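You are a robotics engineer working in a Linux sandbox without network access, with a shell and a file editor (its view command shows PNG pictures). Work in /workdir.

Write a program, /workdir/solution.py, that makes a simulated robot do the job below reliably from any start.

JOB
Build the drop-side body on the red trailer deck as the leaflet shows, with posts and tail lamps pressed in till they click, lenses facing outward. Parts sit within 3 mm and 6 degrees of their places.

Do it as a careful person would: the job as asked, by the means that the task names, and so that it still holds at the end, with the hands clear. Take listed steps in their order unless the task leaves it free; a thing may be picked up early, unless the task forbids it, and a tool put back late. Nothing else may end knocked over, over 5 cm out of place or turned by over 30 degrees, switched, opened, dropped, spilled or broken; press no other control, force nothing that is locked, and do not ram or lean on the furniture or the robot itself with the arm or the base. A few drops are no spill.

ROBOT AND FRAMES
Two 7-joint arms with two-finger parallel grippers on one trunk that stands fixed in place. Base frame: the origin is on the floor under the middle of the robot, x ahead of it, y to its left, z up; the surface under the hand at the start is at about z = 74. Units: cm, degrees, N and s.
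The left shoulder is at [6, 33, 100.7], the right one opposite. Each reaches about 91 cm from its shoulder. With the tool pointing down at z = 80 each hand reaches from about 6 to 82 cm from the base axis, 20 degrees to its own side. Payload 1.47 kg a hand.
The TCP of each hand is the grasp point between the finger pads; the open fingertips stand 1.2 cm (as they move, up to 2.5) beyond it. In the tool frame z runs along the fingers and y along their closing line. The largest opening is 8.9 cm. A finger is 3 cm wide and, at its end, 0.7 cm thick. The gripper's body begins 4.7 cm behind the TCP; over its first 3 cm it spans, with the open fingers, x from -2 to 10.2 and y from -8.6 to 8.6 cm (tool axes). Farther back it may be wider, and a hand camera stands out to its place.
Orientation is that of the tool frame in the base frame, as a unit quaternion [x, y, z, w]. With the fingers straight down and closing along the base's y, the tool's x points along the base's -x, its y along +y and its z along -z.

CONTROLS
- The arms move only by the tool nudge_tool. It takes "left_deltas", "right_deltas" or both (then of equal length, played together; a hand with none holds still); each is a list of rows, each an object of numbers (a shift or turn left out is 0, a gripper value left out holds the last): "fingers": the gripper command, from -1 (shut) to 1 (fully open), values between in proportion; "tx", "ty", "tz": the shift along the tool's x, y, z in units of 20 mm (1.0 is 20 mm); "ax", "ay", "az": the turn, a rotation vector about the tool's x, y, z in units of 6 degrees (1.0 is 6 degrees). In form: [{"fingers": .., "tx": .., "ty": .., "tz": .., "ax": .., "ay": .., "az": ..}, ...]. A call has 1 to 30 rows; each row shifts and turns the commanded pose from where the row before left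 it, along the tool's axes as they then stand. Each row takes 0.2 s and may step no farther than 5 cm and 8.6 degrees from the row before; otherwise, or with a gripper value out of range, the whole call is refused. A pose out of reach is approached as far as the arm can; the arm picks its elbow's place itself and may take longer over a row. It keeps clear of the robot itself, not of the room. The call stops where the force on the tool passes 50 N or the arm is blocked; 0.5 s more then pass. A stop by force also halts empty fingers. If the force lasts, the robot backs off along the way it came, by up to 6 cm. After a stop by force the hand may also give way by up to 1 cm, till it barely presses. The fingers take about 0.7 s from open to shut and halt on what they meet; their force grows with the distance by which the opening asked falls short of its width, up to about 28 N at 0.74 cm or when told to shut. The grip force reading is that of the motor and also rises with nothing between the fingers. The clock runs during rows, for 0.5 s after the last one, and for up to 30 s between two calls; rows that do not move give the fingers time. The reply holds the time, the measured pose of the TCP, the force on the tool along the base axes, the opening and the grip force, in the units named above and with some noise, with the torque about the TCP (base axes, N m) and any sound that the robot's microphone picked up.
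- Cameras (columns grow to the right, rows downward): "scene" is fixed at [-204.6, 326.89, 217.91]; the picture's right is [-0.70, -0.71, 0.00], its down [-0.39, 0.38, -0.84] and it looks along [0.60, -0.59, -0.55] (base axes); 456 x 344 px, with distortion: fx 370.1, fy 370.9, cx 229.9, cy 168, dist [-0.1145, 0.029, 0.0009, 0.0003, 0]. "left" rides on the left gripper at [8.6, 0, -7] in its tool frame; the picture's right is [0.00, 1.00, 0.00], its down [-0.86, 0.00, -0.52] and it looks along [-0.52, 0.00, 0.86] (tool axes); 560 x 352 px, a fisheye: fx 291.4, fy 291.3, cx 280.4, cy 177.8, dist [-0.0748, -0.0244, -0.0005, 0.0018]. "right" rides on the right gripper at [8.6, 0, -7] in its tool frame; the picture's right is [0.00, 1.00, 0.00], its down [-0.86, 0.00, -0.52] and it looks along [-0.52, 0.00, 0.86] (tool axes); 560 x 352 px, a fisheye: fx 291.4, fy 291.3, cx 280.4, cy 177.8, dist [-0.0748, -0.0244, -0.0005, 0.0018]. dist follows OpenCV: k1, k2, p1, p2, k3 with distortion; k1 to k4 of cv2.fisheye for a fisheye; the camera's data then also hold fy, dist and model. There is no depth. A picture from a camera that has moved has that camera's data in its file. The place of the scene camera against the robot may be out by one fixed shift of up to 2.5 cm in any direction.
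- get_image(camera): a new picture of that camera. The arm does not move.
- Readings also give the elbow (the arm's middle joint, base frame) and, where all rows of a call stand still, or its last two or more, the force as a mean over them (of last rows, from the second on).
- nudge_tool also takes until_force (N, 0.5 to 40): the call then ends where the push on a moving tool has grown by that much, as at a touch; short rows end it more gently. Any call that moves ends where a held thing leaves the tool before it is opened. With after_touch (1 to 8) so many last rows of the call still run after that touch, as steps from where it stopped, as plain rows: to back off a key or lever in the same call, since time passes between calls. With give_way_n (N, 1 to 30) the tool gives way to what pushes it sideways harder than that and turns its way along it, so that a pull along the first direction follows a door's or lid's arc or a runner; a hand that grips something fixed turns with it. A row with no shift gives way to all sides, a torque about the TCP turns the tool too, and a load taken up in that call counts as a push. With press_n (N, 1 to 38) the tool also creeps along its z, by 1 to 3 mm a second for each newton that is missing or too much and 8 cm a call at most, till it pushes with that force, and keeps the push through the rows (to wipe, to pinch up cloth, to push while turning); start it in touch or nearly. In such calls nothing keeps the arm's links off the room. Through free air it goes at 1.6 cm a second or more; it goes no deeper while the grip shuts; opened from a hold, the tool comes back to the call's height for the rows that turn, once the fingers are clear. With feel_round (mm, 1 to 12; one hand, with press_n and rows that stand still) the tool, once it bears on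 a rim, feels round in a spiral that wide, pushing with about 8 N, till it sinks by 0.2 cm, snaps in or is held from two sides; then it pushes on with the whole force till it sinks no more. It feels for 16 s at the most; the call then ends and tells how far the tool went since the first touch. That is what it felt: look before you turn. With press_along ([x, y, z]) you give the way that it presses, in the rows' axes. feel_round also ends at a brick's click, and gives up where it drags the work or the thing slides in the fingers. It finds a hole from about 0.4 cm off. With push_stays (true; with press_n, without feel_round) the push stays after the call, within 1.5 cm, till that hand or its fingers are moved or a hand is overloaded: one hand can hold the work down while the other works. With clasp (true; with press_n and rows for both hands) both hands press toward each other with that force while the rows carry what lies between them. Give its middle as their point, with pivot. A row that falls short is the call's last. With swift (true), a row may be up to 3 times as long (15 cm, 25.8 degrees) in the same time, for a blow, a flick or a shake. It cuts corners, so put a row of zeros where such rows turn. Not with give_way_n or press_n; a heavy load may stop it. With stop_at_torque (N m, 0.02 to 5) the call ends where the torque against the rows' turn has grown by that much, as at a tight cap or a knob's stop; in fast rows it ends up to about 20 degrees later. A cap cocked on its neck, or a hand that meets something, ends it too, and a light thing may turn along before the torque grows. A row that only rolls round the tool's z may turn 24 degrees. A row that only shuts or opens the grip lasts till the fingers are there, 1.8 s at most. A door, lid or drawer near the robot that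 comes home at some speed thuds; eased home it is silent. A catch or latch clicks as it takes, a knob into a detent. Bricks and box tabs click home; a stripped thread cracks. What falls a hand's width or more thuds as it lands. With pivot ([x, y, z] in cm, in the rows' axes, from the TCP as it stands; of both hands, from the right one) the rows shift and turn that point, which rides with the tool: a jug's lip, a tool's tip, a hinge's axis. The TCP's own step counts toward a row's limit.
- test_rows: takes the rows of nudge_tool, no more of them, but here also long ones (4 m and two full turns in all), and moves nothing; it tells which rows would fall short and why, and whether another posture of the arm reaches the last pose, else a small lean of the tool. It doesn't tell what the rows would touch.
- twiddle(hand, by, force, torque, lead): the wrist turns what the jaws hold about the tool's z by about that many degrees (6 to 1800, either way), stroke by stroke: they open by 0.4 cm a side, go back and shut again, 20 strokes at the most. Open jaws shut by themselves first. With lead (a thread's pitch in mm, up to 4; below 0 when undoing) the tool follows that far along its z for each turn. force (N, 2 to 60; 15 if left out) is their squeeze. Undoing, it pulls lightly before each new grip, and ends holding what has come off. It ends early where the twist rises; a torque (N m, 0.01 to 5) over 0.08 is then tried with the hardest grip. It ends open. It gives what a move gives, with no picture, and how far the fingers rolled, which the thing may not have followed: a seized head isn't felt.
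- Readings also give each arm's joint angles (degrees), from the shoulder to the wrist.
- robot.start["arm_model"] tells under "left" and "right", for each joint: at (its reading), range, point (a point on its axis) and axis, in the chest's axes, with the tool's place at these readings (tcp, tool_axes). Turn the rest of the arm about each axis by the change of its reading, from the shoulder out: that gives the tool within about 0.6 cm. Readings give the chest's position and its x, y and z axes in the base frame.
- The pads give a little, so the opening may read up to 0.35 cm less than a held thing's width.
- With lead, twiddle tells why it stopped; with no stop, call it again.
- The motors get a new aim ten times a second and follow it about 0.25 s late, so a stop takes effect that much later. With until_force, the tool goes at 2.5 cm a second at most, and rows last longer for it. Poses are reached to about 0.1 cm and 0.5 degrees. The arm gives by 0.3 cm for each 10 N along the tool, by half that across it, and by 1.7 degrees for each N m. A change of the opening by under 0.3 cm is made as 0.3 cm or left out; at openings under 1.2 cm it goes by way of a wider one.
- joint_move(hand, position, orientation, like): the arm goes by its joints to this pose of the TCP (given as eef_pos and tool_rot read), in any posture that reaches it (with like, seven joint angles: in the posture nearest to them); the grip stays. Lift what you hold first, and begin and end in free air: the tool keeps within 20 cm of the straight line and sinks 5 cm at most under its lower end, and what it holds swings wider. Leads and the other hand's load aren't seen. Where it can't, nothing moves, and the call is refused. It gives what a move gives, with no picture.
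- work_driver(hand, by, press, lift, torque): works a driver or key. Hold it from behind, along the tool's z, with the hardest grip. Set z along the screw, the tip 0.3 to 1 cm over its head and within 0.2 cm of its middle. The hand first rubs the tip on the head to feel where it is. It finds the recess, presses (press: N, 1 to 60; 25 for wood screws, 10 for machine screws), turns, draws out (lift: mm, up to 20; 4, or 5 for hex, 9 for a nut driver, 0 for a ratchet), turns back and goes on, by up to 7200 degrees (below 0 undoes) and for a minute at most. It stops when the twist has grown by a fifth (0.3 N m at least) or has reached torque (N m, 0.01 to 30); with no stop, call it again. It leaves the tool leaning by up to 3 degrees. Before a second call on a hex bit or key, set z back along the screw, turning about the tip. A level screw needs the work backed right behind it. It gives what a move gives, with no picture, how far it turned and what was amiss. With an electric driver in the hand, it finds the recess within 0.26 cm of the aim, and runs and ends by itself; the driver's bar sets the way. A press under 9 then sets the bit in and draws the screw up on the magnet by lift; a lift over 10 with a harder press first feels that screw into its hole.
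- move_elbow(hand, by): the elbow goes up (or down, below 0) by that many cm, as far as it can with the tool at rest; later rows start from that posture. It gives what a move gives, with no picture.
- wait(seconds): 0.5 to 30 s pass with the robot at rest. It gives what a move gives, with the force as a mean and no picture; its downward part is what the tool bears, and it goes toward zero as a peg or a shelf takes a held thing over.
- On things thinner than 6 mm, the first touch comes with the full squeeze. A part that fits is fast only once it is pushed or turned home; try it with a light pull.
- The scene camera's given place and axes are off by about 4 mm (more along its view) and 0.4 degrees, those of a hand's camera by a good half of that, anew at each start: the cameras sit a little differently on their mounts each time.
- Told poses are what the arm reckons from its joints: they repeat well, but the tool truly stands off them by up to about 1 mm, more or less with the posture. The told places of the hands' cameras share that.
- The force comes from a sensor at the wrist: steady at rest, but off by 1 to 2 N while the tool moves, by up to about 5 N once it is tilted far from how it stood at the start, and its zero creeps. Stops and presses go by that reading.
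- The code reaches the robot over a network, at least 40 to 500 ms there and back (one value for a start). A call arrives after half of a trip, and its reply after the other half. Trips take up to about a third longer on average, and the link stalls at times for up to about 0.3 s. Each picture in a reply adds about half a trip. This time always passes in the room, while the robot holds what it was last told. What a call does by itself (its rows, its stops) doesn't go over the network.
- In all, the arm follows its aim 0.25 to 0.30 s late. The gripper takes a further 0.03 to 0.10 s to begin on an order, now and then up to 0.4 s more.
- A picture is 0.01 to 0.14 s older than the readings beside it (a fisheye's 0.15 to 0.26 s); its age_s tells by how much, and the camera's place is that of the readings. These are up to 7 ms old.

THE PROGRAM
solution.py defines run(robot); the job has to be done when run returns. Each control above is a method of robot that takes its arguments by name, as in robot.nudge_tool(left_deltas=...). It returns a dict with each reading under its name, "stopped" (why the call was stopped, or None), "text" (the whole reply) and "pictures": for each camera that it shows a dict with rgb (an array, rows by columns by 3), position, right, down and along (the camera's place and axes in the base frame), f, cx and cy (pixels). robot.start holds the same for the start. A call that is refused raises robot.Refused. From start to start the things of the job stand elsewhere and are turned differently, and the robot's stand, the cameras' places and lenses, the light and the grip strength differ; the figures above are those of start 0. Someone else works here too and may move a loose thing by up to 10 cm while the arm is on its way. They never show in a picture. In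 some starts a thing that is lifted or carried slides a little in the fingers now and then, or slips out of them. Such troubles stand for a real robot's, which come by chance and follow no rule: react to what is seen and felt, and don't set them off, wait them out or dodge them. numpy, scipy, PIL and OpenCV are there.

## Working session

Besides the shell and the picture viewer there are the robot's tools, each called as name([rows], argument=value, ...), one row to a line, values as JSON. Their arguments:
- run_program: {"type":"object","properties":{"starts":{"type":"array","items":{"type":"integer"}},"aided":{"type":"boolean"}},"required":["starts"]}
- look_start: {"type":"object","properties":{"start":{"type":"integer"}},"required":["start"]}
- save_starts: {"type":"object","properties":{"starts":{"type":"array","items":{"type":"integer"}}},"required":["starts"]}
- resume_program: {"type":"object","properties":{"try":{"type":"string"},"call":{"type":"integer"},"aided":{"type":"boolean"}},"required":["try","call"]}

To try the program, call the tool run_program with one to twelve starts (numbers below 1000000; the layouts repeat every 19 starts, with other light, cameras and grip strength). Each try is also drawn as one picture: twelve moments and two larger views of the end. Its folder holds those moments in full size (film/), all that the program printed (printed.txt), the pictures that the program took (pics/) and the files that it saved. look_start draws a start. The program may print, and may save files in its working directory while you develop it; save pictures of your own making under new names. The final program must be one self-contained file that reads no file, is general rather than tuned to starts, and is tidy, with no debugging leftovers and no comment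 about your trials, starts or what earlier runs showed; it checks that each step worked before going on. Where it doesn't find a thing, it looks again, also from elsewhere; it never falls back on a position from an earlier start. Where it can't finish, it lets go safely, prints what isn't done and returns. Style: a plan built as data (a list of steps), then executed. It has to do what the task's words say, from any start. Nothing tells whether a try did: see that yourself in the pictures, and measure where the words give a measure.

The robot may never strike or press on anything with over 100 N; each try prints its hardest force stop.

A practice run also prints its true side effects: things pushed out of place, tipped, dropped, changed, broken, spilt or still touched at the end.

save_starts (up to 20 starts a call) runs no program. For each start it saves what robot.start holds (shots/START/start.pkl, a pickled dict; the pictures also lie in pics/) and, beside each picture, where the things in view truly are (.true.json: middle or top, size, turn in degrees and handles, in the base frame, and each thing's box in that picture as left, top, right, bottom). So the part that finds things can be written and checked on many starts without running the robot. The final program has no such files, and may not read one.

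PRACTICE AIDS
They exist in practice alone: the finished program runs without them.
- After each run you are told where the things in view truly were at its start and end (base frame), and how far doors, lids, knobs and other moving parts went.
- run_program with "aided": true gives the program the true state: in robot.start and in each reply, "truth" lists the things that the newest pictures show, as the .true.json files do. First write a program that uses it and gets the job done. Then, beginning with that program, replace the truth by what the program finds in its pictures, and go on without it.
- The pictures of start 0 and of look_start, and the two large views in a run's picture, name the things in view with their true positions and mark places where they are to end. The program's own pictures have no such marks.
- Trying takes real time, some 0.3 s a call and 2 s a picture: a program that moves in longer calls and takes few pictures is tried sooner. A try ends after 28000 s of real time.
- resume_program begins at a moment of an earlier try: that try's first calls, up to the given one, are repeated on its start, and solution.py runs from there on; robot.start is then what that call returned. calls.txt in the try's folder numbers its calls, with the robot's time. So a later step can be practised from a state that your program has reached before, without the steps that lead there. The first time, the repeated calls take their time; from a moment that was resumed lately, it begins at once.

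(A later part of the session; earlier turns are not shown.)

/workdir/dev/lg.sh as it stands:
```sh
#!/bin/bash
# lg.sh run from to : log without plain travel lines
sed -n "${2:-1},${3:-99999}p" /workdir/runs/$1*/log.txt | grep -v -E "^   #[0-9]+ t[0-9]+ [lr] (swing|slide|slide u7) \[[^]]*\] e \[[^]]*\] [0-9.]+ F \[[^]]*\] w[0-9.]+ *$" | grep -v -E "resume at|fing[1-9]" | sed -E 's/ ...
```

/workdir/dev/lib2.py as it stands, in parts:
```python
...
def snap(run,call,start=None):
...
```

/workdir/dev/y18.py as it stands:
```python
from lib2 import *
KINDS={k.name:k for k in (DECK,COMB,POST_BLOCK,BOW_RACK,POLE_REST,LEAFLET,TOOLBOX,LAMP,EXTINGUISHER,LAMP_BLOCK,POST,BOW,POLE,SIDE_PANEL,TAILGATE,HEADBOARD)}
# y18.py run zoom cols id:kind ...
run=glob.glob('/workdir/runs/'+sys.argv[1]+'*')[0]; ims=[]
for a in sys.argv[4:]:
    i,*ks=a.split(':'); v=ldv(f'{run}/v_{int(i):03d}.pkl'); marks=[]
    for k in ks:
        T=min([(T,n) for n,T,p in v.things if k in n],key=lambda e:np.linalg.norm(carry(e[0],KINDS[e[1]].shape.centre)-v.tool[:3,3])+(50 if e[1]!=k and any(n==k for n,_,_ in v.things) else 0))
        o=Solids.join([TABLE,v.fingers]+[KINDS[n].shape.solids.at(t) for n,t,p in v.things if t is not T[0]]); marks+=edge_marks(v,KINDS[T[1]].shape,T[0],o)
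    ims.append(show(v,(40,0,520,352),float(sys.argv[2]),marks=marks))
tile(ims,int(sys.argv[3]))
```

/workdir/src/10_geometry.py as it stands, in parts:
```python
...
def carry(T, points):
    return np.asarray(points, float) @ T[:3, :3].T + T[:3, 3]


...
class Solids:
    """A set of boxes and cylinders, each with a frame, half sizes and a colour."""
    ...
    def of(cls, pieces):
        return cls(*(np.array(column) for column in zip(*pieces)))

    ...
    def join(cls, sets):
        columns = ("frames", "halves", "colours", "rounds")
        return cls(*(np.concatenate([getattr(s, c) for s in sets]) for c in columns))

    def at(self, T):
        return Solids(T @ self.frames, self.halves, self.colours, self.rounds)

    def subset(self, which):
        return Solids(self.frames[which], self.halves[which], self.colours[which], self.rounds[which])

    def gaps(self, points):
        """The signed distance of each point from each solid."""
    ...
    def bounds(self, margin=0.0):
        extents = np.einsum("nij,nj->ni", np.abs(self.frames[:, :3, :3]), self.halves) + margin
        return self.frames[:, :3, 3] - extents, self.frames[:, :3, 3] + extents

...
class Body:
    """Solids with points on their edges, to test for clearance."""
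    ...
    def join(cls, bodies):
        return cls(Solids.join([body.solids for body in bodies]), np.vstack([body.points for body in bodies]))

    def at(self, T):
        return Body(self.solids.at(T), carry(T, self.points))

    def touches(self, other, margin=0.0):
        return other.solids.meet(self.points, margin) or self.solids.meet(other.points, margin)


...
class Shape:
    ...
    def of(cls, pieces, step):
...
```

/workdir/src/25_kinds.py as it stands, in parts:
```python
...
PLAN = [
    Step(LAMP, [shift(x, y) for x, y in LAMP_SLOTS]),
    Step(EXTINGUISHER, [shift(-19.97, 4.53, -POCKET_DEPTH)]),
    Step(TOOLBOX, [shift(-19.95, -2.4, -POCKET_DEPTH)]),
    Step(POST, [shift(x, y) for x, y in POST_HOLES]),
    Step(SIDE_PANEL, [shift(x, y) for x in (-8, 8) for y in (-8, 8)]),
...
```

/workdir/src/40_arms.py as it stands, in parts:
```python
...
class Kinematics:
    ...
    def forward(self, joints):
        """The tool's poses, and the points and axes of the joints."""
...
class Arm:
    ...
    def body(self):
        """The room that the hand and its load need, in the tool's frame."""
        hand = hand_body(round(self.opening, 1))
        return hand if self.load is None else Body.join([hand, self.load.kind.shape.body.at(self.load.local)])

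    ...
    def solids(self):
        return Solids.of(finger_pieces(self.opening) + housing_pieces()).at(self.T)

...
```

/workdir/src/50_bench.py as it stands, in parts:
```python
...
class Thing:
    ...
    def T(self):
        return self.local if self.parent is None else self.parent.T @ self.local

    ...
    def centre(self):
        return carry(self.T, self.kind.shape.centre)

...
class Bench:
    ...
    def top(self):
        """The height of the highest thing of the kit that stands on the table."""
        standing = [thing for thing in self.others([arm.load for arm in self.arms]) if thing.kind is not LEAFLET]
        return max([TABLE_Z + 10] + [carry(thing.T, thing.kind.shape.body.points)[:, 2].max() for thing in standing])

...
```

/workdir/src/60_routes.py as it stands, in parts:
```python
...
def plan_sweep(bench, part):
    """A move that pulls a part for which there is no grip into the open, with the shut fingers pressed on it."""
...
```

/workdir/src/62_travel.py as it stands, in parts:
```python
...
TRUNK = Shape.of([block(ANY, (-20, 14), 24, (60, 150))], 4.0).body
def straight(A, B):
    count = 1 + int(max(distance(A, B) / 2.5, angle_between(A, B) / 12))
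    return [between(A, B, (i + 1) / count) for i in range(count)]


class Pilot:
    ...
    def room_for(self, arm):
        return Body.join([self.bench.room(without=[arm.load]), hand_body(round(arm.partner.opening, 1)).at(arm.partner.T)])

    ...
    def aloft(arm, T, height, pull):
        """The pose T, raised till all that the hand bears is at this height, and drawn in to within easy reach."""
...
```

```bash
cd /workdir/dev && sed -n '/#514 /,/resume at/p' ../runs/028_start60/log.txt | cut -c1-150; cat > y45.py <<'E'
from lib2 import *
B=snap('028_start60',519); b=B.bench; arm=b.arms[0]; P=B.pilot
target=arm.berth; print(arm.aim.round(2), arm.partner.T[:3,3], b.top())
room=P.room_for(arm); body=arm.body; wt=Body.join([room,TRUNK]); plain=b.room(without=[arm.partner.load])
for pull, rise in sorted(itertools.product((0, 8, 16, 28), (3, 8, 15)), key=sum):
    (first, here, _), (last, there, reached) = (P.aloft(arm, T, b.top() + rise, pull) for T in (arm.aim, target))
    swing = arm.kinematics.forward(np.linspace(here, there, 3 + int(abs(there - here).max() / 8)))[0]
    f=lambda Ts,r,m=0:''.join('x' if body.at(T).touches(r,m) else '.' for T in Ts)
    print(pull,rise,first[:3,3],last[:3,3],reached,f(swing[1:],wt,1.5),f(swing[1:],plain,1.5),f(straight(arm.aim, first),room),f(straight(target,last),room),f(straight(target,last),plain))
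print(here,there)
E
OMP_NUM_THREADS=1 python y45.py
```

```text
   #514 look r 098
  fit deck [0.21 -0.03 0.08 0.02 0.01 0.10] 0.81 623
  fit load [0.00 0.00 0.38 -0.01 -1.27 0.01] 0.00 0
   #515 t1100 l slide [44.00 21.95 108.04] e [0.00 -0.05 0.04] 0.3 F [ 1. -1. -0.] w2.60  
   #516 t1104 l swing [43.96 21.83 102.81] e [0.03 -0.00 -0.04] 0.2 F [ 1. -1. -0.] w2.60  
   #517 t1116 l slide u7 [32.63 -3.84 102.78] e [-0.01 -0.05 -0.07] 0.3 F [ 0. -1. -0.] w2.60  
   #518 t1118 l fing8.9 [32.63 -3.85 102.79] e [-0.01 -0.06 -0.06] 0.3 F [ 1. -1. -0.] w8.88  
   #519 look l 099
  fit deck [-0.07 0.00 -0.03 -0.12 -0.04 -0.02] 0.78 654
  fit ridge pole [0.11 0.01 -0.33 -0.04 1.12 -0.08] 1.07 133
  TROUBLE there is no clear way for the left hand
== resume at 519
[[ -0.82   0.04   0.57  32.64]
 [  0.03   1.    -0.02  -3.79]
 [ -0.57   0.    -0.82 102.85]
 [  0.     0.     0.     1.  ]] [44.78 -1.11 95.55] 91.72417715972276
0 3 [ 32.64  -3.79 102.85] [ 27.  40. 108.] True xxx......... ............ . . .
0 8 [ 32.64  -3.79 102.85] [ 27.  40. 108.] True xxx......... ............ . . .
8 3 [ 35.86   3.53 102.85] [ 32.49  34.18 108.  ] True xxxx.......... .............. .... .... ....
0 15 [ 32.64  -3.79 108.71] [ 27.    40.   108.02] True xxx......... ............ ... . .
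8 8 [ 35.86   3.53 102.85] [ 32.49  34.18 108.  ] True xxxx.......... .............. .... .... ....
16 3 [ 39.09  10.85 102.85] [ 37.99  28.37 108.  ] True xxxx............. ................. ....x.. ....... .......
8 15 [ 35.86   3.53 108.71] [ 32.49  34.18 108.02] True xxxx........... ............... .... .... ....
16 8 [ 39.09  10.85 102.85] [ 37.99  28.37 108.  ] True xxxx............. ................. ....x.. ....... .......
16 15 [ 39.09  10.85 108.71] [ 37.99  28.37 108.02] True xxxx.............. .................. ....x.. ....... .......
28 3 [ 43.93  21.83 102.85] [ 44.  22. 108.] True ...................... ...................... ....x...x... .......... ..........
28 8 [ 43.93  21.83 102.85] [ 44.  22. 108.] True ...................... ...................... ....x...x... .......... ..........
28 15 [ 43.93  21.83 108.71] [ 44.    22.   108.02] True ....................... ....................... ....x....... .......... ..........
[  20.81  -41.38    0.    145.95  -15.57   42.92 -153.06] [ 16.15 -16.04   0.   114.87   0.01  81.16  16.12]
```

```bash
cd /workdir/dev && cat > y46.py <<'E'
from lib2 import *
for run,calls,step in (('028_start53',(60,79,97),0),):
  for c in calls:
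    B=snap(run,c); b=B.bench
    part=[t for t in b.things if t.kind is PLAN[step].kind and t.seat is None][0]
    m=plan_sweep(b,part)[0]; g=m.grip.tool
    tips=carry(g,[(-1.5,0,2.5),(1.5,0,2.5)]); by=(m.place-part.T)[:3,3]
    print(c,'tip edges in part',tips.round(2).tolist(),'by',by@part.T[:3,:3],'centre',part.centre, 'tool z',g[:3,2])
    room=b.room(without=[part]); print('gaps',np.sort(room.solids.gaps(part.centre[None])[:,0])[:8])
    cl=Solids.of(b.clutter); near=cl.gaps(part.centre[None])[:,0]<8
    for lo,hi in zip(*cl.subset(near).bounds()): print('   ',lo,hi)
E
OMP_NUM_THREADS=1 python y46.py | head -70;  cd ..; dev/lg.sh 026_start34 | sed -n '/^SWEEP/,$p' | head -32 | cut -c1-150
```

```text
60 tip edges in part [[0.9, -0.31, -0.04], [2.17, -0.93, 2.61]] by [ 0.    3.42 -3.64] centre [67.81 45.04 74.6 ] tool z [-0.91 -0.1   0.41]
gaps [0.6  2.34 2.85 3.42 3.68 4.34 4.44 5.68]
    [59.25 46.35 74.  ] [60.75 47.85 85.8 ]
    [69.75 46.35 74.  ] [71.25 47.85 77.8 ]
    [71.25 46.35 74.  ] [72.75 47.85 85.8 ]
    [74.25 46.35 74.  ] [75.75 47.85 77.8 ]
    [59.25 47.85 74.  ] [60.75 49.35 87.8 ]
    [68.25 47.85 74.  ] [69.75 49.35 81.8 ]
    [69.75 47.85 74.  ] [71.25 49.35 79.8 ]
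    [71.25 47.85 74.  ] [72.75 49.35 83.8 ]
    [72.75 47.85 74.  ] [74.25 49.35 81.8 ]
    [74.25 47.85 74.  ] [75.75 49.35 77.8 ]
    [68.25 49.35 74.  ] [72.75 50.85 77.8 ]
    [72.75 49.35 74.  ] [74.25 50.85 81.8 ]
    [74.25 49.35 74.  ] [75.75 50.85 77.8 ]
    [68.25 50.85 74.  ] [69.75 52.35 75.8 ]
    [69.75 50.85 74.  ] [71.25 52.35 77.8 ]
    [71.25 50.85 74.  ] [74.25 52.35 75.8 ]
    [69.75 52.35 74.  ] [71.25 53.85 75.8 ]
79 tip edges in part [[0.9, -0.3, -0.03], [2.17, -1.04, 2.58]] by [ 0.    3.58 -3.49] centre [68.39 45.09 74.6 ] tool z [-0.91 -0.11  0.41]
gaps [0.6  1.85 2.76 3.08 3.12 3.98 4.26 5.16]
    [59.25 46.35 74.  ] [60.75 47.85 85.8 ]
    [69.75 46.35 74.  ] [71.25 47.85 77.8 ]
    [71.25 46.35 74.  ] [72.75 47.85 85.8 ]
    [74.25 46.35 74.  ] [75.75 47.85 77.8 ]
    [68.25 47.85 74.  ] [69.75 49.35 81.8 ]
    [69.75 47.85 74.  ] [71.25 49.35 79.8 ]
    [71.25 47.85 74.  ] [72.75 49.35 83.8 ]
    [72.75 47.85 74.  ] [74.25 49.35 81.8 ]
    [74.25 47.85 74.  ] [75.75 49.35 77.8 ]
    [68.25 49.35 74.  ] [72.75 50.85 77.8 ]
    [72.75 49.35 74.  ] [74.25 50.85 81.8 ]
    [74.25 49.35 74.  ] [75.75 50.85 77.8 ]
    [68.25 50.85 74.  ] [69.75 52.35 75.8 ]
    [69.75 50.85 74.  ] [71.25 52.35 77.8 ]
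    [71.25 50.85 74.  ] [74.25 52.35 75.8 ]
    [69.75 52.35 74.  ] [71.25 53.85 75.8 ]
97 tip edges in part [[0.39, -0.32, -1.11], [1.66, -0.97, 1.53]] by [ 0.    3.46 -3.61] centre [68.9  45.09 74.6 ] tool z [-0.91 -0.1   0.41]
gaps [0.6  1.53 2.67 2.76 2.89 3.63 4.26 4.74]
    [69.75 46.35 74.  ] [71.25 47.85 77.8 ]
    [71.25 46.35 74.  ] [72.75 47.85 85.8 ]
    [74.25 46.35 74.  ] [75.75 47.85 77.8 ]
    [68.25 47.85 74.  ] [69.75 49.35 81.8 ]
    [69.75 47.85 74.  ] [71.25 49.35 79.8 ]
    [71.25 47.85 74.  ] [72.75 49.35 83.8 ]
    [72.75 47.85 74.  ] [74.25 49.35 81.8 ]
    [74.25 47.85 74.  ] [75.75 49.35 77.8 ]
    [68.25 49.35 74.  ] [72.75 50.85 77.8 ]
    [72.75 49.35 74.  ] [74.25 50.85 81.8 ]
    [74.25 49.35 74.  ] [75.75 50.85 77.8 ]
    [68.25 50.85 74.  ] [69.75 52.35 75.8 ]
    [69.75 50.85 74.  ] [71.25 52.35 77.8 ]
    [71.25 50.85 74.  ] [74.25 52.35 75.8 ]
    [74.25 50.85 74.  ] [75.75 52.35 77.8 ]
    [69.75 52.35 74.  ] [71.25 53.85 75.8 ]
SWEEP tail lamp left lean 0 at [63.26 42.33 74.50] real 220
 #62 l fing0.0 [26.99 40.01 108.03] e [-0.01 0.01 0.03] 0.3 F [ 0. -0. -0.] w0.00 
 #65 l slide u2.5 [68.21 44.79 77.68] e [-0.09 -0.07 1.28] 0.4 F [0. 0. 0.] w0.00 UF 
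 #66 l slide p4 [63.98 42.51 77.67] e [0.01 0.15 -0.01] 0.4 F [1. 1. 4.] w0.00 
 TROUBLE the tail lamp had to be pulled into the open
 FIND AGAIN tail lamp
 #71 look l 019
 #73 look l 020
 #75 look l 021
 search 0.65 0.57 0.56 [63.9 43. 74.6]
 #77 look l 022
 #79 look l 023
 search 0.59 0.48 0.46 [63.9 43. 74.6]
 FOUND [63.89 42.97 74.60] up [1.00 0.00 0.00] NoneType truth None
TAKE tail lamp left lean 0 at [63.83 42.67 74.50] real 282
 #83 look l 024
 fit tail lamp [0.07 -0.03 -0.00 0.00 -0.00 -1.49] 0.69 63
 #85 l fing0.0 [63.66 41.81 76.61] e [0.00 0.00 0.01] 0.3 F [-0. 0. 0.] w0.00 
 TROUBLE the fingers missed the tail lamp
TAKE tail lamp left lean 0 at [63.88 42.65 74.50] real 303
 #91 look l 025
 fit tail lamp [0.03 -0.01 0.00 0.00 0.00 -0.02] 0.00 51
 TROUBLE the tail lamp was not where it had been
 FIND AGAIN tail lamp
 #95 look l 026
 #97 look l 027
 #99 look l 028
 search 0.57 0.50 0.49 [73.1 39.5 74.6]
 #101 look l 029
 #104 look l 030
 search 0.59 0.50 0.26 [73.1 39.5 74.6]
 FOUND [73.13 39.49 74.60] up [1.00 0.00 0.00] NoneType truth None
```

```bash
cd /workdir/dev && OMP_NUM_THREADS=1 python y18.py 028_start61 1.5 2 68:comb 69:comb 73:comb 78:comb; grep -n "resume at" ../runs/028_start61/log.txt | sed -n 18,26p
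```

```text
530:== resume at 350
541:== resume at 358
556:== resume at 367
575:== resume at 381
585:== resume at 388
605:== resume at 403
615:== resume at 410
635:== resume at 425
645:== resume at 432
```

View /workdir/v/a.png

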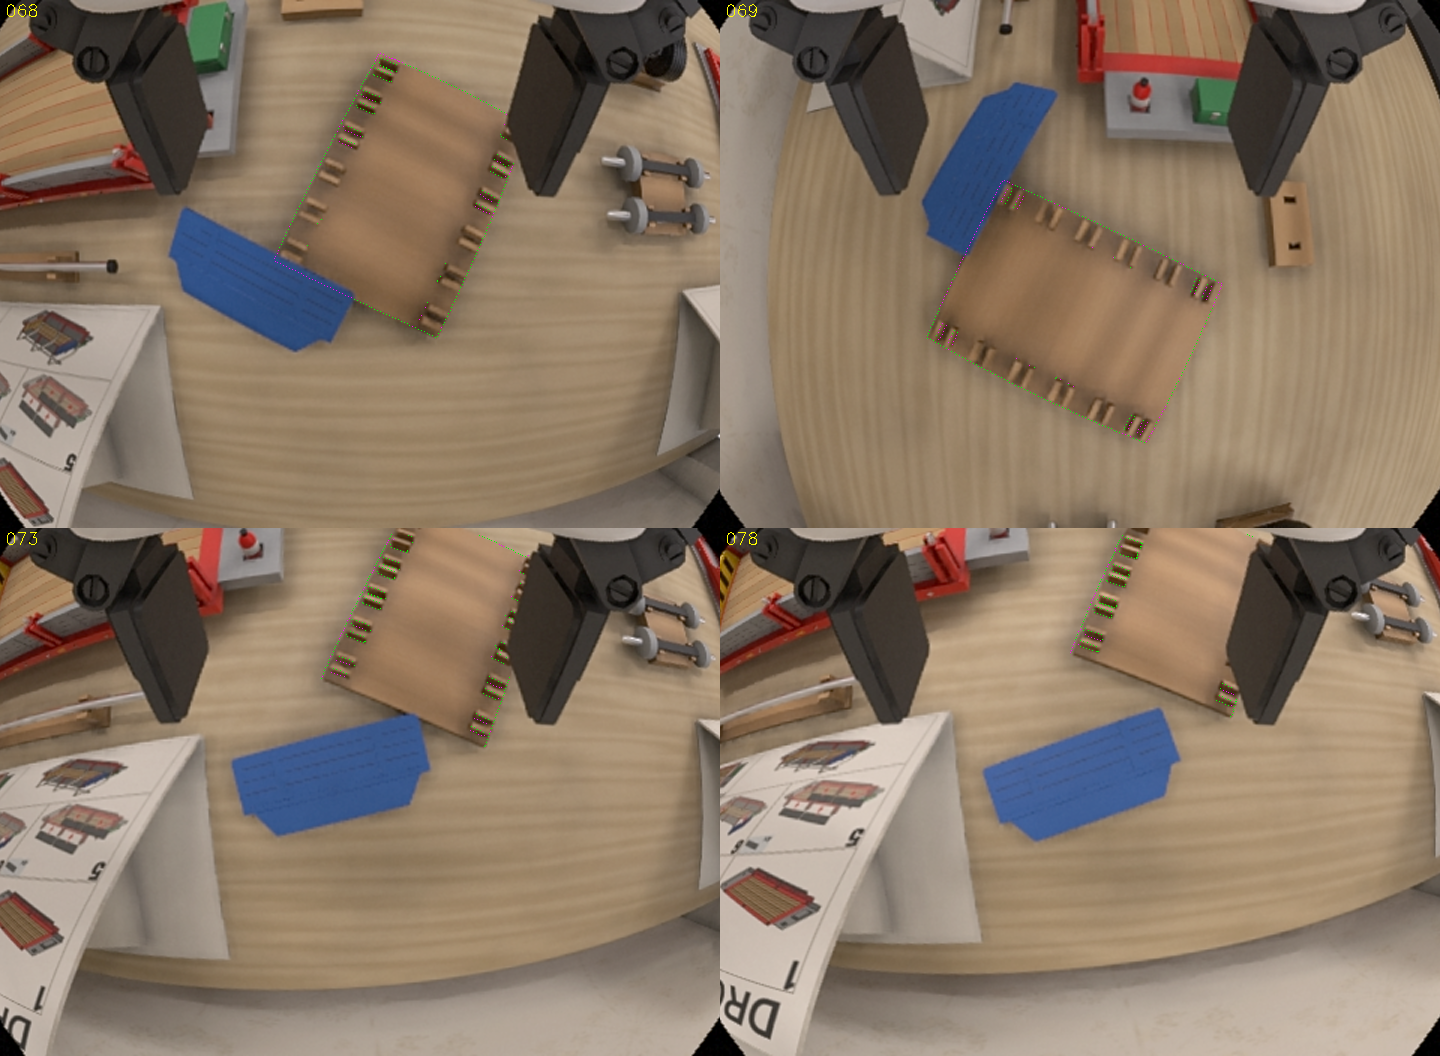

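```bash
cd /workdir && cat build.sh && wc -l src/* && cat src/10_geometry.py src/40_arms.py
```

```text
#!/bin/bash
# build.sh [extra dev files...]
cd /workdir; cat src/*.py "$@" > solution.py; python -m py_compile solution.py && wc -l solution.py
   284 src/10_geometry.py
   143 src/20_shapes.py
   200 src/25_kinds.py
   261 src/30_vision.py
   295 src/35_search.py
    46 src/37_calibration.py
   182 src/40_arms.py
    85 src/50_bench.py
   259 src/60_routes.py
    66 src/62_travel.py
   306 src/65_scout.py
   275 src/70_builder.py
  2402 total
"""Builds the drop-side body on the trailer deck, step by step as the leaflet shows.

Lengths are in cm, angles in degrees, forces in N.  A pose is a 4 x 4 matrix.
"""
import heapq
import itertools
from collections import defaultdict
from contextlib import suppress
from dataclasses import dataclass, replace
from functools import cached_property, lru_cache, partial

import cv2
import numpy as np
from scipy.spatial.transform import Rotation

HANDS = ("left", "right")
TABLE_Z = 74.0
UP = np.array([0.0, 0.0, 1.0])


# ---------------------------------------------------------------- poses

def pose(position=(0, 0, 0), rotation=None):
    T = np.eye(4)
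    T[:3, 3] = position
    if rotation is not None:
        T[:3, :3] = rotation
    return T


def shift(x=0.0, y=0.0, z=0.0):
    return pose((x, y, z))


def rotation_of(vector):
    """The rotation matrix of a rotation vector in degrees."""
    return cv2.Rodrigues(np.radians(np.asarray(vector, float)))[0]


def vector_of(rotation):
    """The rotation vector, in degrees, of a rotation matrix or a pose."""
    return Rotation.from_matrix(rotation[:3, :3]).as_rotvec(degrees=True)


def turn(x=0.0, y=0.0, z=0.0):
    return pose(rotation=rotation_of((x, y, z)))


def twist(six):
    return pose(six[:3], rotation_of(six[3:]))


def six_of(T):
    return np.r_[T[:3, 3], vector_of(T)]


def inverse(T):
    return np.linalg.inv(T)


def carry(T, points):
    return np.asarray(points, float) @ T[:3, :3].T + T[:3, 3]


def moved(T, by):
    """The pose T shifted along the base axes."""
    return pose(by) @ T


def unit(v):
    return v / (np.linalg.norm(v, axis=-1, keepdims=True) + 1e-12)


def distance(A, B):
    return float(np.linalg.norm(A[:3, 3] - B[:3, 3]))


def angle_between(A, B):
    cosine = (np.trace(A[:3, :3].T @ B[:3, :3]) - 1) / 2
    return float(np.degrees(np.arccos(np.clip(cosine, -1, 1))))


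def heading(T):
    return float(np.degrees(np.arctan2(T[1, 0], T[0, 0])))


def between(A, B, share):
    """The pose a share of the way from A to B."""
    rotation = A[:3, :3] @ rotation_of(share * vector_of(A[:3, :3].T @ B[:3, :3]))
    return pose(A[:3, 3] + share * (B[:3, 3] - A[:3, 3]), rotation)


# ---------------------------------------------------------------- solids

(WOOD, BROWN, RED, AMBER, YELLOW, GREEN, BLUE, GREY, WHITE, BLACK, HOLE, STEEL, ANY) = range(13)


def block(colour, x, y, z, frame=None):
    """A box between the given bounds; a single number stands for minus and plus that much."""
    bounds = np.array([(-b, b) if np.isscalar(b) else b for b in (x, y, z)], float)
    centre = pose(bounds.mean(axis=1))
    return (centre if frame is None else frame @ centre), np.ptp(bounds, axis=1) / 2, colour, False


def rod(colour, radius, z, frame=None):
    """A cylinder along the z axis of its frame."""
    return block(colour, radius, radius, z, frame)[:3] + (True,)


class Solids:
    """A set of boxes and cylinders, each with a frame, half sizes and a colour."""

    def __init__(self, frames, halves, colours, rounds):
        self.frames, self.halves, self.colours, self.rounds = frames, halves, colours, rounds

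    @classmethod
    def of(cls, pieces):
        return cls(*(np.array(column) for column in zip(*pieces)))

    @classmethod
    def join(cls, sets):
        columns = ("frames", "halves", "colours", "rounds")
        return cls(*(np.concatenate([getattr(s, c) for s in sets]) for c in columns))

    def at(self, T):
        return Solids(T @ self.frames, self.halves, self.colours, self.rounds)

    def subset(self, which):
        return Solids(self.frames[which], self.halves[which], self.colours[which], self.rounds[which])

    def gaps(self, points):
        """The signed distance of each point from each solid."""
        local = np.abs((points[None] - self.frames[:, None, :3, 3]) @ self.frames[:, :3, :3])
        if self.rounds.any():
            local[self.rounds, :, 0] = np.hypot(local[self.rounds, :, 0], local[self.rounds, :, 1])
            local[self.rounds, :, 1] = -1e3
        over = local - self.halves[:, None]
        outside = np.maximum(over, 0)
        return np.sqrt(np.einsum("ijk,ijk->ij", outside, outside)) + np.minimum(over.max(axis=2), 0)

    def bounds(self, margin=0.0):
        extents = np.einsum("nij,nj->ni", np.abs(self.frames[:, :3, :3]), self.halves) + margin
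        return self.frames[:, :3, 3] - extents, self.frames[:, :3, 3] + extents

    def fill(self, origin, cell, counts):
        """Which points of a grid lie well inside the solids."""
        filled = np.zeros(counts, bool)
        firsts, ends = (np.clip(np.ceil((bound - origin) / cell), 0, counts).astype(int) for bound in self.bounds())
        for i in np.nonzero((ends > firsts).all(axis=1))[0]:
            cells = np.mgrid[tuple(map(slice, firsts[i], ends[i]))].reshape(3, -1)
            filled[tuple(cells)] |= self.subset([i]).gaps(origin + cells.T * cell)[0] < -0.2
        return filled

    def meet(self, points, margin):
        """Whether any of the points comes nearer than the margin to any of the solids."""
        lows, highs = self.bounds(margin)
        near = ((highs > points.min(axis=0)) & (lows < points.max(axis=0))).all(axis=1)
        if not near.any():
            return False
        points = points[((points > lows[near].min(axis=0)) & (points < highs[near].max(axis=0))).all(axis=1)]
        return bool(len(points)) and bool((self.subset(near).gaps(points) < margin).any())

    def cast(self, origin, rays):
        """For each unit ray from the origin: the range, colour and normal of what it meets first."""
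        offset = self.frames[:, :3, 3] - origin
        radius = np.linalg.norm(self.halves, axis=1)
        along = rays @ offset.T
        ray, solid = np.nonzero(((offset ** 2).sum(axis=1) - along ** 2 < radius ** 2) & (along > -radius))
        axes, half, is_round = self.frames[solid, :3, :3], self.halves[solid], self.rounds[solid]
        start = -np.einsum("nij,ni->nj", axes, offset[solid])
        way = np.einsum("nij,ni->nj", axes, rays[ray])
        way[np.abs(way) < 1e-9] = 1e-9
        enter, leave = (-np.sign(way) * half - start) / way, (np.sign(way) * half - start) / way
        s, w = start[is_round, :2], way[is_round, :2]
        a, b = (w * w).sum(axis=1), (s * w).sum(axis=1)
        root = b * b - a * ((s * s).sum(axis=1) - half[is_round, 0] ** 2)
        spread = np.where(root > 0, np.sqrt(np.abs(root)), -1.0)
        enter[is_round, :2], leave[is_round, :2] = ((-b - spread) / a)[:, None], ((-b + spread) / a)[:, None]
        near = enter.max(axis=1)
        hits = np.nonzero((near < leave.min(axis=1)) & (near > 0))[0]
        hits = hits[np.argsort(-near[hits])]
        face = enter[hits].argmax(axis=1)
        normal = -np.sign(way[hits]) * np.eye(3)[face]
        curved = is_round[hits] & (face < 2)
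        normal[curved] = unit((start[hits] + near[hits, None] * way[hits])[curved] * (1, 1, 0))
        ranges, colours, normals = np.full(len(rays), 1e4), np.full(len(rays), ANY), np.zeros((len(rays), 3))
        ranges[ray[hits]] = near[hits]
        colours[ray[hits]] = self.colours[solid[hits]]
        normals[ray[hits]] = np.einsum("nij,nj->ni", axes[hits], normal)
        return ranges, colours, normals


@dataclass
class Body:
    """Solids with points on their edges, to test for clearance."""
    solids: Solids
    points: np.ndarray

    @classmethod
    def join(cls, bodies):
        return cls(Solids.join([body.solids for body in bodies]), np.vstack([body.points for body in bodies]))

    def at(self, T):
        return Body(self.solids.at(T), carry(T, self.points))

    def touches(self, other, margin=0.0):
        return other.solids.meet(self.points, margin) or self.solids.meet(other.points, margin)


def spaced(half, step):
    """The middles of equal pieces, about a step long, of the span from -half to half."""
    count = max(1, int(round(2 * half / step)))
    return (np.arange(count) + 0.5) * 2 * half / count - half


def sample_box(half, step):
    """Rows of point, direction and 0 for the edges; rows of point, normal and area for the faces."""
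    edges, faces = [], []
    for a, b, c in ((0, 1, 2), (1, 2, 0), (2, 0, 1)):
        for along, sb, sc in itertools.product(spaced(half[a], step), (-1, 1), (-1, 1)):
            row = np.zeros(7)
            row[[a, b, c, 3 + a]] = along, sb * half[b], sc * half[c], 1
            edges.append(row)
        us, vs = spaced(half[b], 2.5 * step), spaced(half[c], 2.5 * step)
        area = 4 * half[b] * half[c] / (len(us) * len(vs))
        for side, u, v in itertools.product((-1, 1), us, vs):
            row = np.zeros(7)
            row[[a, b, c, 3 + a, 6]] = side * half[a], u, v, side, area
            faces.append(row)
    return np.array(edges), np.array(faces)


def sample_rod(half, step):
    """As for a box, with -1 for the rims.  Points on the axis, with the radius, stand for the outline."""
    radius, length = half[0], half[2]
    edges = [(0, 0, z, 0, 0, 1, radius) for z in spaced(length, step)]
    edges += [(radius * np.cos(a), radius * np.sin(a), z, -np.sin(a), np.cos(a), 0, -1)
              for a in spaced(np.pi, min(step / radius, 0.6)) for z in (-length, length)]
    heights, around = spaced(length, 2.5 * step), spaced(np.pi, 0.8)
    area = 4 * np.pi * radius * length / (len(heights) * len(around))
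    faces = [(radius * np.cos(a), radius * np.sin(a), z, np.cos(a), np.sin(a), 0, area)
             for a in around for z in heights]
    faces += [(ring * np.cos(a), ring * np.sin(a), z, 0, 0, np.sign(z), np.pi * radius ** 2 / len(around) / 2)
              for ring in (0.45 * radius, 0.87 * radius) for a in around for z in (-length, length)]
    return np.array(edges, float), np.array(faces, float)


def carry_samples(T, rows):
    return np.c_[carry(T, rows[:, :3]), rows[:, 3:6] @ T[:3, :3].T, rows[:, 6:]]


class Shape:
    """The model of one thing: its solids, and points sampled along their edges and over their faces."""

    def __init__(self, solids, edges, faces):
        self.solids, self.edges, self.faces = solids, edges, faces
        self.edge_points, self.edge_ways, (self.edge_radii, self.edge_steps) = edges[:, :3], edges[:, 3:6], edges[:, 6:].T
        self.face_points, self.face_normals = faces[:, :3], faces[:, 3:6]
        self.face_areas, self.face_colours = faces[:, 6], faces[:, 7].astype(int)
        self.centre = (self.face_points.min(axis=0) + self.face_points.max(axis=0)) / 2
        self.radius = np.linalg.norm(self.face_points - self.centre, axis=1).max()

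    @classmethod
    def of(cls, pieces, step):
        solids, edges, faces = Solids.of(pieces), [], []
        for frame, half, colour, is_round in pieces:
            edge, face = (carry_samples(frame, rows) for rows in (sample_rod if is_round else sample_box)(half, step))
            edges.append(np.c_[edge, np.full(len(edge), step)])
            faces.append(np.c_[face, np.full(len(face), colour)])
        edges, faces = np.vstack(edges), np.vstack(faces)
        return cls(solids, edges[(solids.gaps(edges[:, :3]).min(axis=0) > -0.01) | (edges[:, 6] > 0)],
                   faces[solids.gaps(faces[:, :3] + 0.004 * faces[:, 3:6]).min(axis=0) > 0])

    @classmethod
    def group(cls, members):
        """One shape of several, each given with its pose."""
        return cls(Solids.join([shape.solids.at(T) for shape, T in members]),
                   np.vstack([carry_samples(T, shape.edges) for shape, T in members]),
                   np.vstack([carry_samples(T, shape.faces) for shape, T in members]))

    @cached_property
    def body(self):
        cells = np.unique(np.floor(self.edge_points / 0.45), axis=0, return_index=True)[1]
        return Body(self.solids, self.edge_points[cells])


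# ---------------------------------------------------------------- the arms

WRIST = 24.7  # how far the wrist's middle lies behind the TCP


class Trouble(Exception):
    """A move did not go as planned; planning anew may help."""


class Impasse(Exception):
    """The job cannot be finished."""


class Kinematics:
    """The joints of one arm.  Every method works on many postures at once."""

    def __init__(self, start, hand):
        model = start["arm_model"][hand]
        chest = pose(start["chest position"], np.array(start["chest axes"]).T)
        self.rest, self.limits = np.array(model["at"]), np.array(model["range"])
        self.points, self.axes = carry(chest, model["point"]), unit(np.array(model["axis"]) @ chest[:3, :3].T)
        self.tool = chest @ pose(model["tcp"], Rotation.from_matrix(np.array(model["tool_axes"]).T).as_matrix())
        self.shoulder = self.points[0]

    def forward(self, joints):
        """The tool's poses, and the points and axes of the joints."""
        count = len(joints)
        R, t = np.tile(np.eye(3), (count, 1, 1)), np.zeros((count, 3))
        points, axes = np.empty((count, 7, 3)), np.empty((count, 7, 3))
        for i, angle in enumerate(np.radians(joints - self.rest).T):
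            points[:, i], axes[:, i] = R @ self.points[i] + t, R @ self.axes[i]
            K = np.cross(np.eye(3), self.axes[i])
            R = R @ (np.eye(3) + np.sin(angle)[:, None, None] * K + (1 - np.cos(angle))[:, None, None] * (K @ K))
            t = points[:, i] - R @ self.points[i]
        tools = np.tile(np.eye(4), (count, 1, 1))
        tools[:, :3, :3], tools[:, :3, 3] = R @ self.tool[:3, :3], R @ self.tool[:3, 3] + t
        return tools, points, axes

    def slack(self, tools):
        """How much farther the arm could stretch at these poses."""
        way = tools[..., :3, 2]
        wrist = tools[..., :3, 3] - WRIST * way - self.shoulder
        along = (wrist * way).sum(axis=-1)
        across = np.sqrt(np.maximum((wrist * wrist).sum(axis=-1) - along ** 2, 0))
        return 64.8 - np.hypot(along, across - 7.6)

    def solve(self, tools):
        """Elbow-up postures for these poses, and the strain of each: infinite where there is none."""
        tools = np.asarray(tools).reshape(-1, 4, 4)
        joints, strain = np.zeros((len(tools), 7)), np.full(len(tools), np.inf)
        slack = self.slack(tools)
        some = slack > 0.5
        goal, free = tools[some], [0, 1, 3, 4, 5, 6]
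        wrist = goal[:, :3, 3] - WRIST * goal[:, :3, 2] - self.shoulder
        q = np.tile([0.0, 15, 0, 90, 0, 70, 0], (len(goal), 1))
        q[:, 0] = np.degrees(np.arctan2(wrist[:, 1], wrist[:, 0])) * self.axes[0, 2]
        now, _, axes = self.forward(q)
        between_x = np.swapaxes(now[:, :3, :3], 1, 2) @ goal[:, :3, :3]
        roll = np.arctan2(between_x[:, 1, 0] - between_x[:, 0, 1], between_x[:, 0, 0] + between_x[:, 1, 1])
        q[:, 6] = np.degrees(roll) * np.sign(self.axes[6] @ self.tool[:3, 2])
        busy = np.ones(len(goal), bool)
        for _ in range(30):
            if not busy.any():
                break
            now, points, axes = self.forward(q[busy])
            twisted = Rotation.from_matrix(goal[busy, :3, :3] @ np.swapaxes(now[:, :3, :3], 1, 2)).as_rotvec()
            error = np.c_[goal[busy, :3, 3] - now[:, :3, 3], 30 * twisted]
            J = np.concatenate([np.cross(axes, now[:, None, :3, 3] - points), 30 * axes], axis=2)[:, free]
            step = np.degrees(np.linalg.solve(J @ np.swapaxes(J, 1, 2) + np.eye(6), J @ error[..., None])[..., 0])
            step *= np.minimum(1, 25 / (np.abs(step).max(axis=1, keepdims=True) + 1e-9))
            q[np.ix_(busy, free)] += step
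            q[:, 3] = np.clip(q[:, 3], 24, 175)
            busy[busy] = np.linalg.norm(error, axis=1) > 0.05
        q[:, [0, 4, 6]] = (q[:, [0, 4, 6]] + 180) % 360 - 180
        margin = np.minimum(q - self.limits[:, 0], self.limits[:, 1] - q).min(axis=1)
        cost = (np.maximum(0, 3 - slack[some]) * 6 + np.maximum(0, 30 - margin) * 0.6
                + np.maximum(0, 35 - q[:, 5]) * 0.6 + np.maximum(0, 12 - q[:, 5]) * 3)
        joints[some], strain[some] = q, np.where(~busy & (margin > 8) & (q[:, 5] > 1), cost, np.inf)
        return joints, strain


class Arm:
    """One arm: its latest readings, the pose that it was last told, its camera and what it holds."""

    def __init__(self, robot, hand):
        self.robot, self.hand = robot, hand
        self.kinematics = Kinematics(robot.start, hand)
        self.side = np.sign(self.kinematics.shoulder[1])
        self.berth = shift(27, 40 * self.side, 108) @ turn(z=180) @ DOWN  # where it waits while the other works
        self.partner = self.load = self.grip = None
        self.clicked = False
        self.read(robot.start)
        self.aim = self.took_at = self.T
        picture = robot.start["pictures"][hand]
        self.told_mount = self.mount = inverse(self.T) @ camera_pose(picture)
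        self.balance = white_balance(picture["rgb"])

    def read(self, reply):
        rotation = Rotation.from_quat(reply[self.hand + "_tool_rot"]).as_matrix()
        self.T = pose(reply[self.hand + "_eef_pos"], rotation)
        self.joints = np.array(reply[self.hand + "_joint angles"], float)
        self.opening = float(reply[self.hand + "_width"])
        self.force = np.array(reply[self.hand + "_wrist_force"], float)

    def _call(self, control, **arguments):
        reply = control(**arguments)
        self.read(reply)
        self.partner.read(reply)
        self.stopped = reply.get("stopped")
        self.clicked |= any(sound in str(reply.get("heard")) for sound in ("snap", "click"))
        for arm in (self, self.partner):
            if arm.load is not None and arm.opening < arm.grip.width and not arm.grip.closes_at(arm.opening):
                part, arm.load, arm.grip, self.aim = arm.load, None, None, self.T
                part.lose()
                raise Trouble("the %s slipped out of the fingers" % part.kind.name)

    @property
    def body(self):
        """The room that the hand and its load need, in the tool's frame."""
        hand = hand_body(round(self.opening, 1))
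        return hand if self.load is None else Body.join([hand, self.load.kind.shape.body.at(self.load.local)])

    @property
    def solids(self):
        return Solids.of(finger_pieces(self.opening) + housing_pieces()).at(self.T)

    @property
    def downward(self):
        """The way down in the tool's axes."""
        return [float(x) for x in -self.T[2, :3]]

    def look(self):
        picture = self.robot.get_image(camera=self.hand)["pictures"][self.hand]
        self.T = camera_pose(picture) @ inverse(self.told_mount)
        return View(self.hand, picture, self.T, self.mount, self.balance, self.opening)

    def _play(self, rows, **options):
        self._call(self.robot.nudge_tool, **{self.hand + "_deltas": rows}, **options)

    def slide(self, *targets, pace=4.0, still=0, **options):
        """Moves the tool in straight lines through the targets, at so many cm a row; False if it was stopped."""
        rows, passed = [], [self.aim]
        for target in targets:
            count = max(1, int(np.ceil(max(distance(self.aim, target) / pace, angle_between(self.aim, target) / 8))))
            way = [between(self.aim, target, i / count) for i in range(count + 1)]
            rows += [dict(zip(("tx", "ty", "tz", "ax", "ay", "az"),
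                              map(float, six_of(inverse(a) @ b) / (2, 2, 2, 6, 6, 6)))) for a, b in zip(way, way[1:])]
            self.aim = target
            passed += way[1:]
        rows += [{"tz": 0.0} for _ in range(still)]
        for first in range(0, len(rows), 30):
            self._play(rows[first:first + 30], **options)
            if self.stopped and "row's line" in self.stopped and targets:
                line = [between(a, b, share) for a, b in zip(passed, passed[1:]) for share in np.linspace(0, 1, 21)]
                self.aim = min(line, key=lambda T: distance(T, self.T))
            elif self.stopped or "press_n" in options:
                self.aim = self.T
            if self.stopped:
                return False
        if distance(self.aim, self.T) > 0.25 or angle_between(self.aim, self.T) > 1.0:
            self.aim = self.T
        return True

    def set_fingers(self, opening):
        self._play([{"fingers": float(np.clip(2 * opening / WIDE_OPEN - 1, -1, 1))}])
        if self.stopped:
            self.aim = self.T

    def swing(self, target):
        """Goes to a pose by the joints, into an elbow-up posture; False if it did not get there."""
        joints, strain = self.kinematics.solve(target)
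        like = {"like": [float(q) for q in joints[0]]} if np.isfinite(strain[0]) else {}
        try:
            self._call(self.robot.joint_move, hand=self.hand, position=[float(x) for x in target[:3, 3]],
                       orientation=[float(x) for x in Rotation.from_matrix(target[:3, :3]).as_quat()], **like)
        except self.robot.Refused:
            return False
        arrived = not self.stopped and distance(self.T, target) < 1.0
        self.aim = target if arrived else self.T
        return arrived
```

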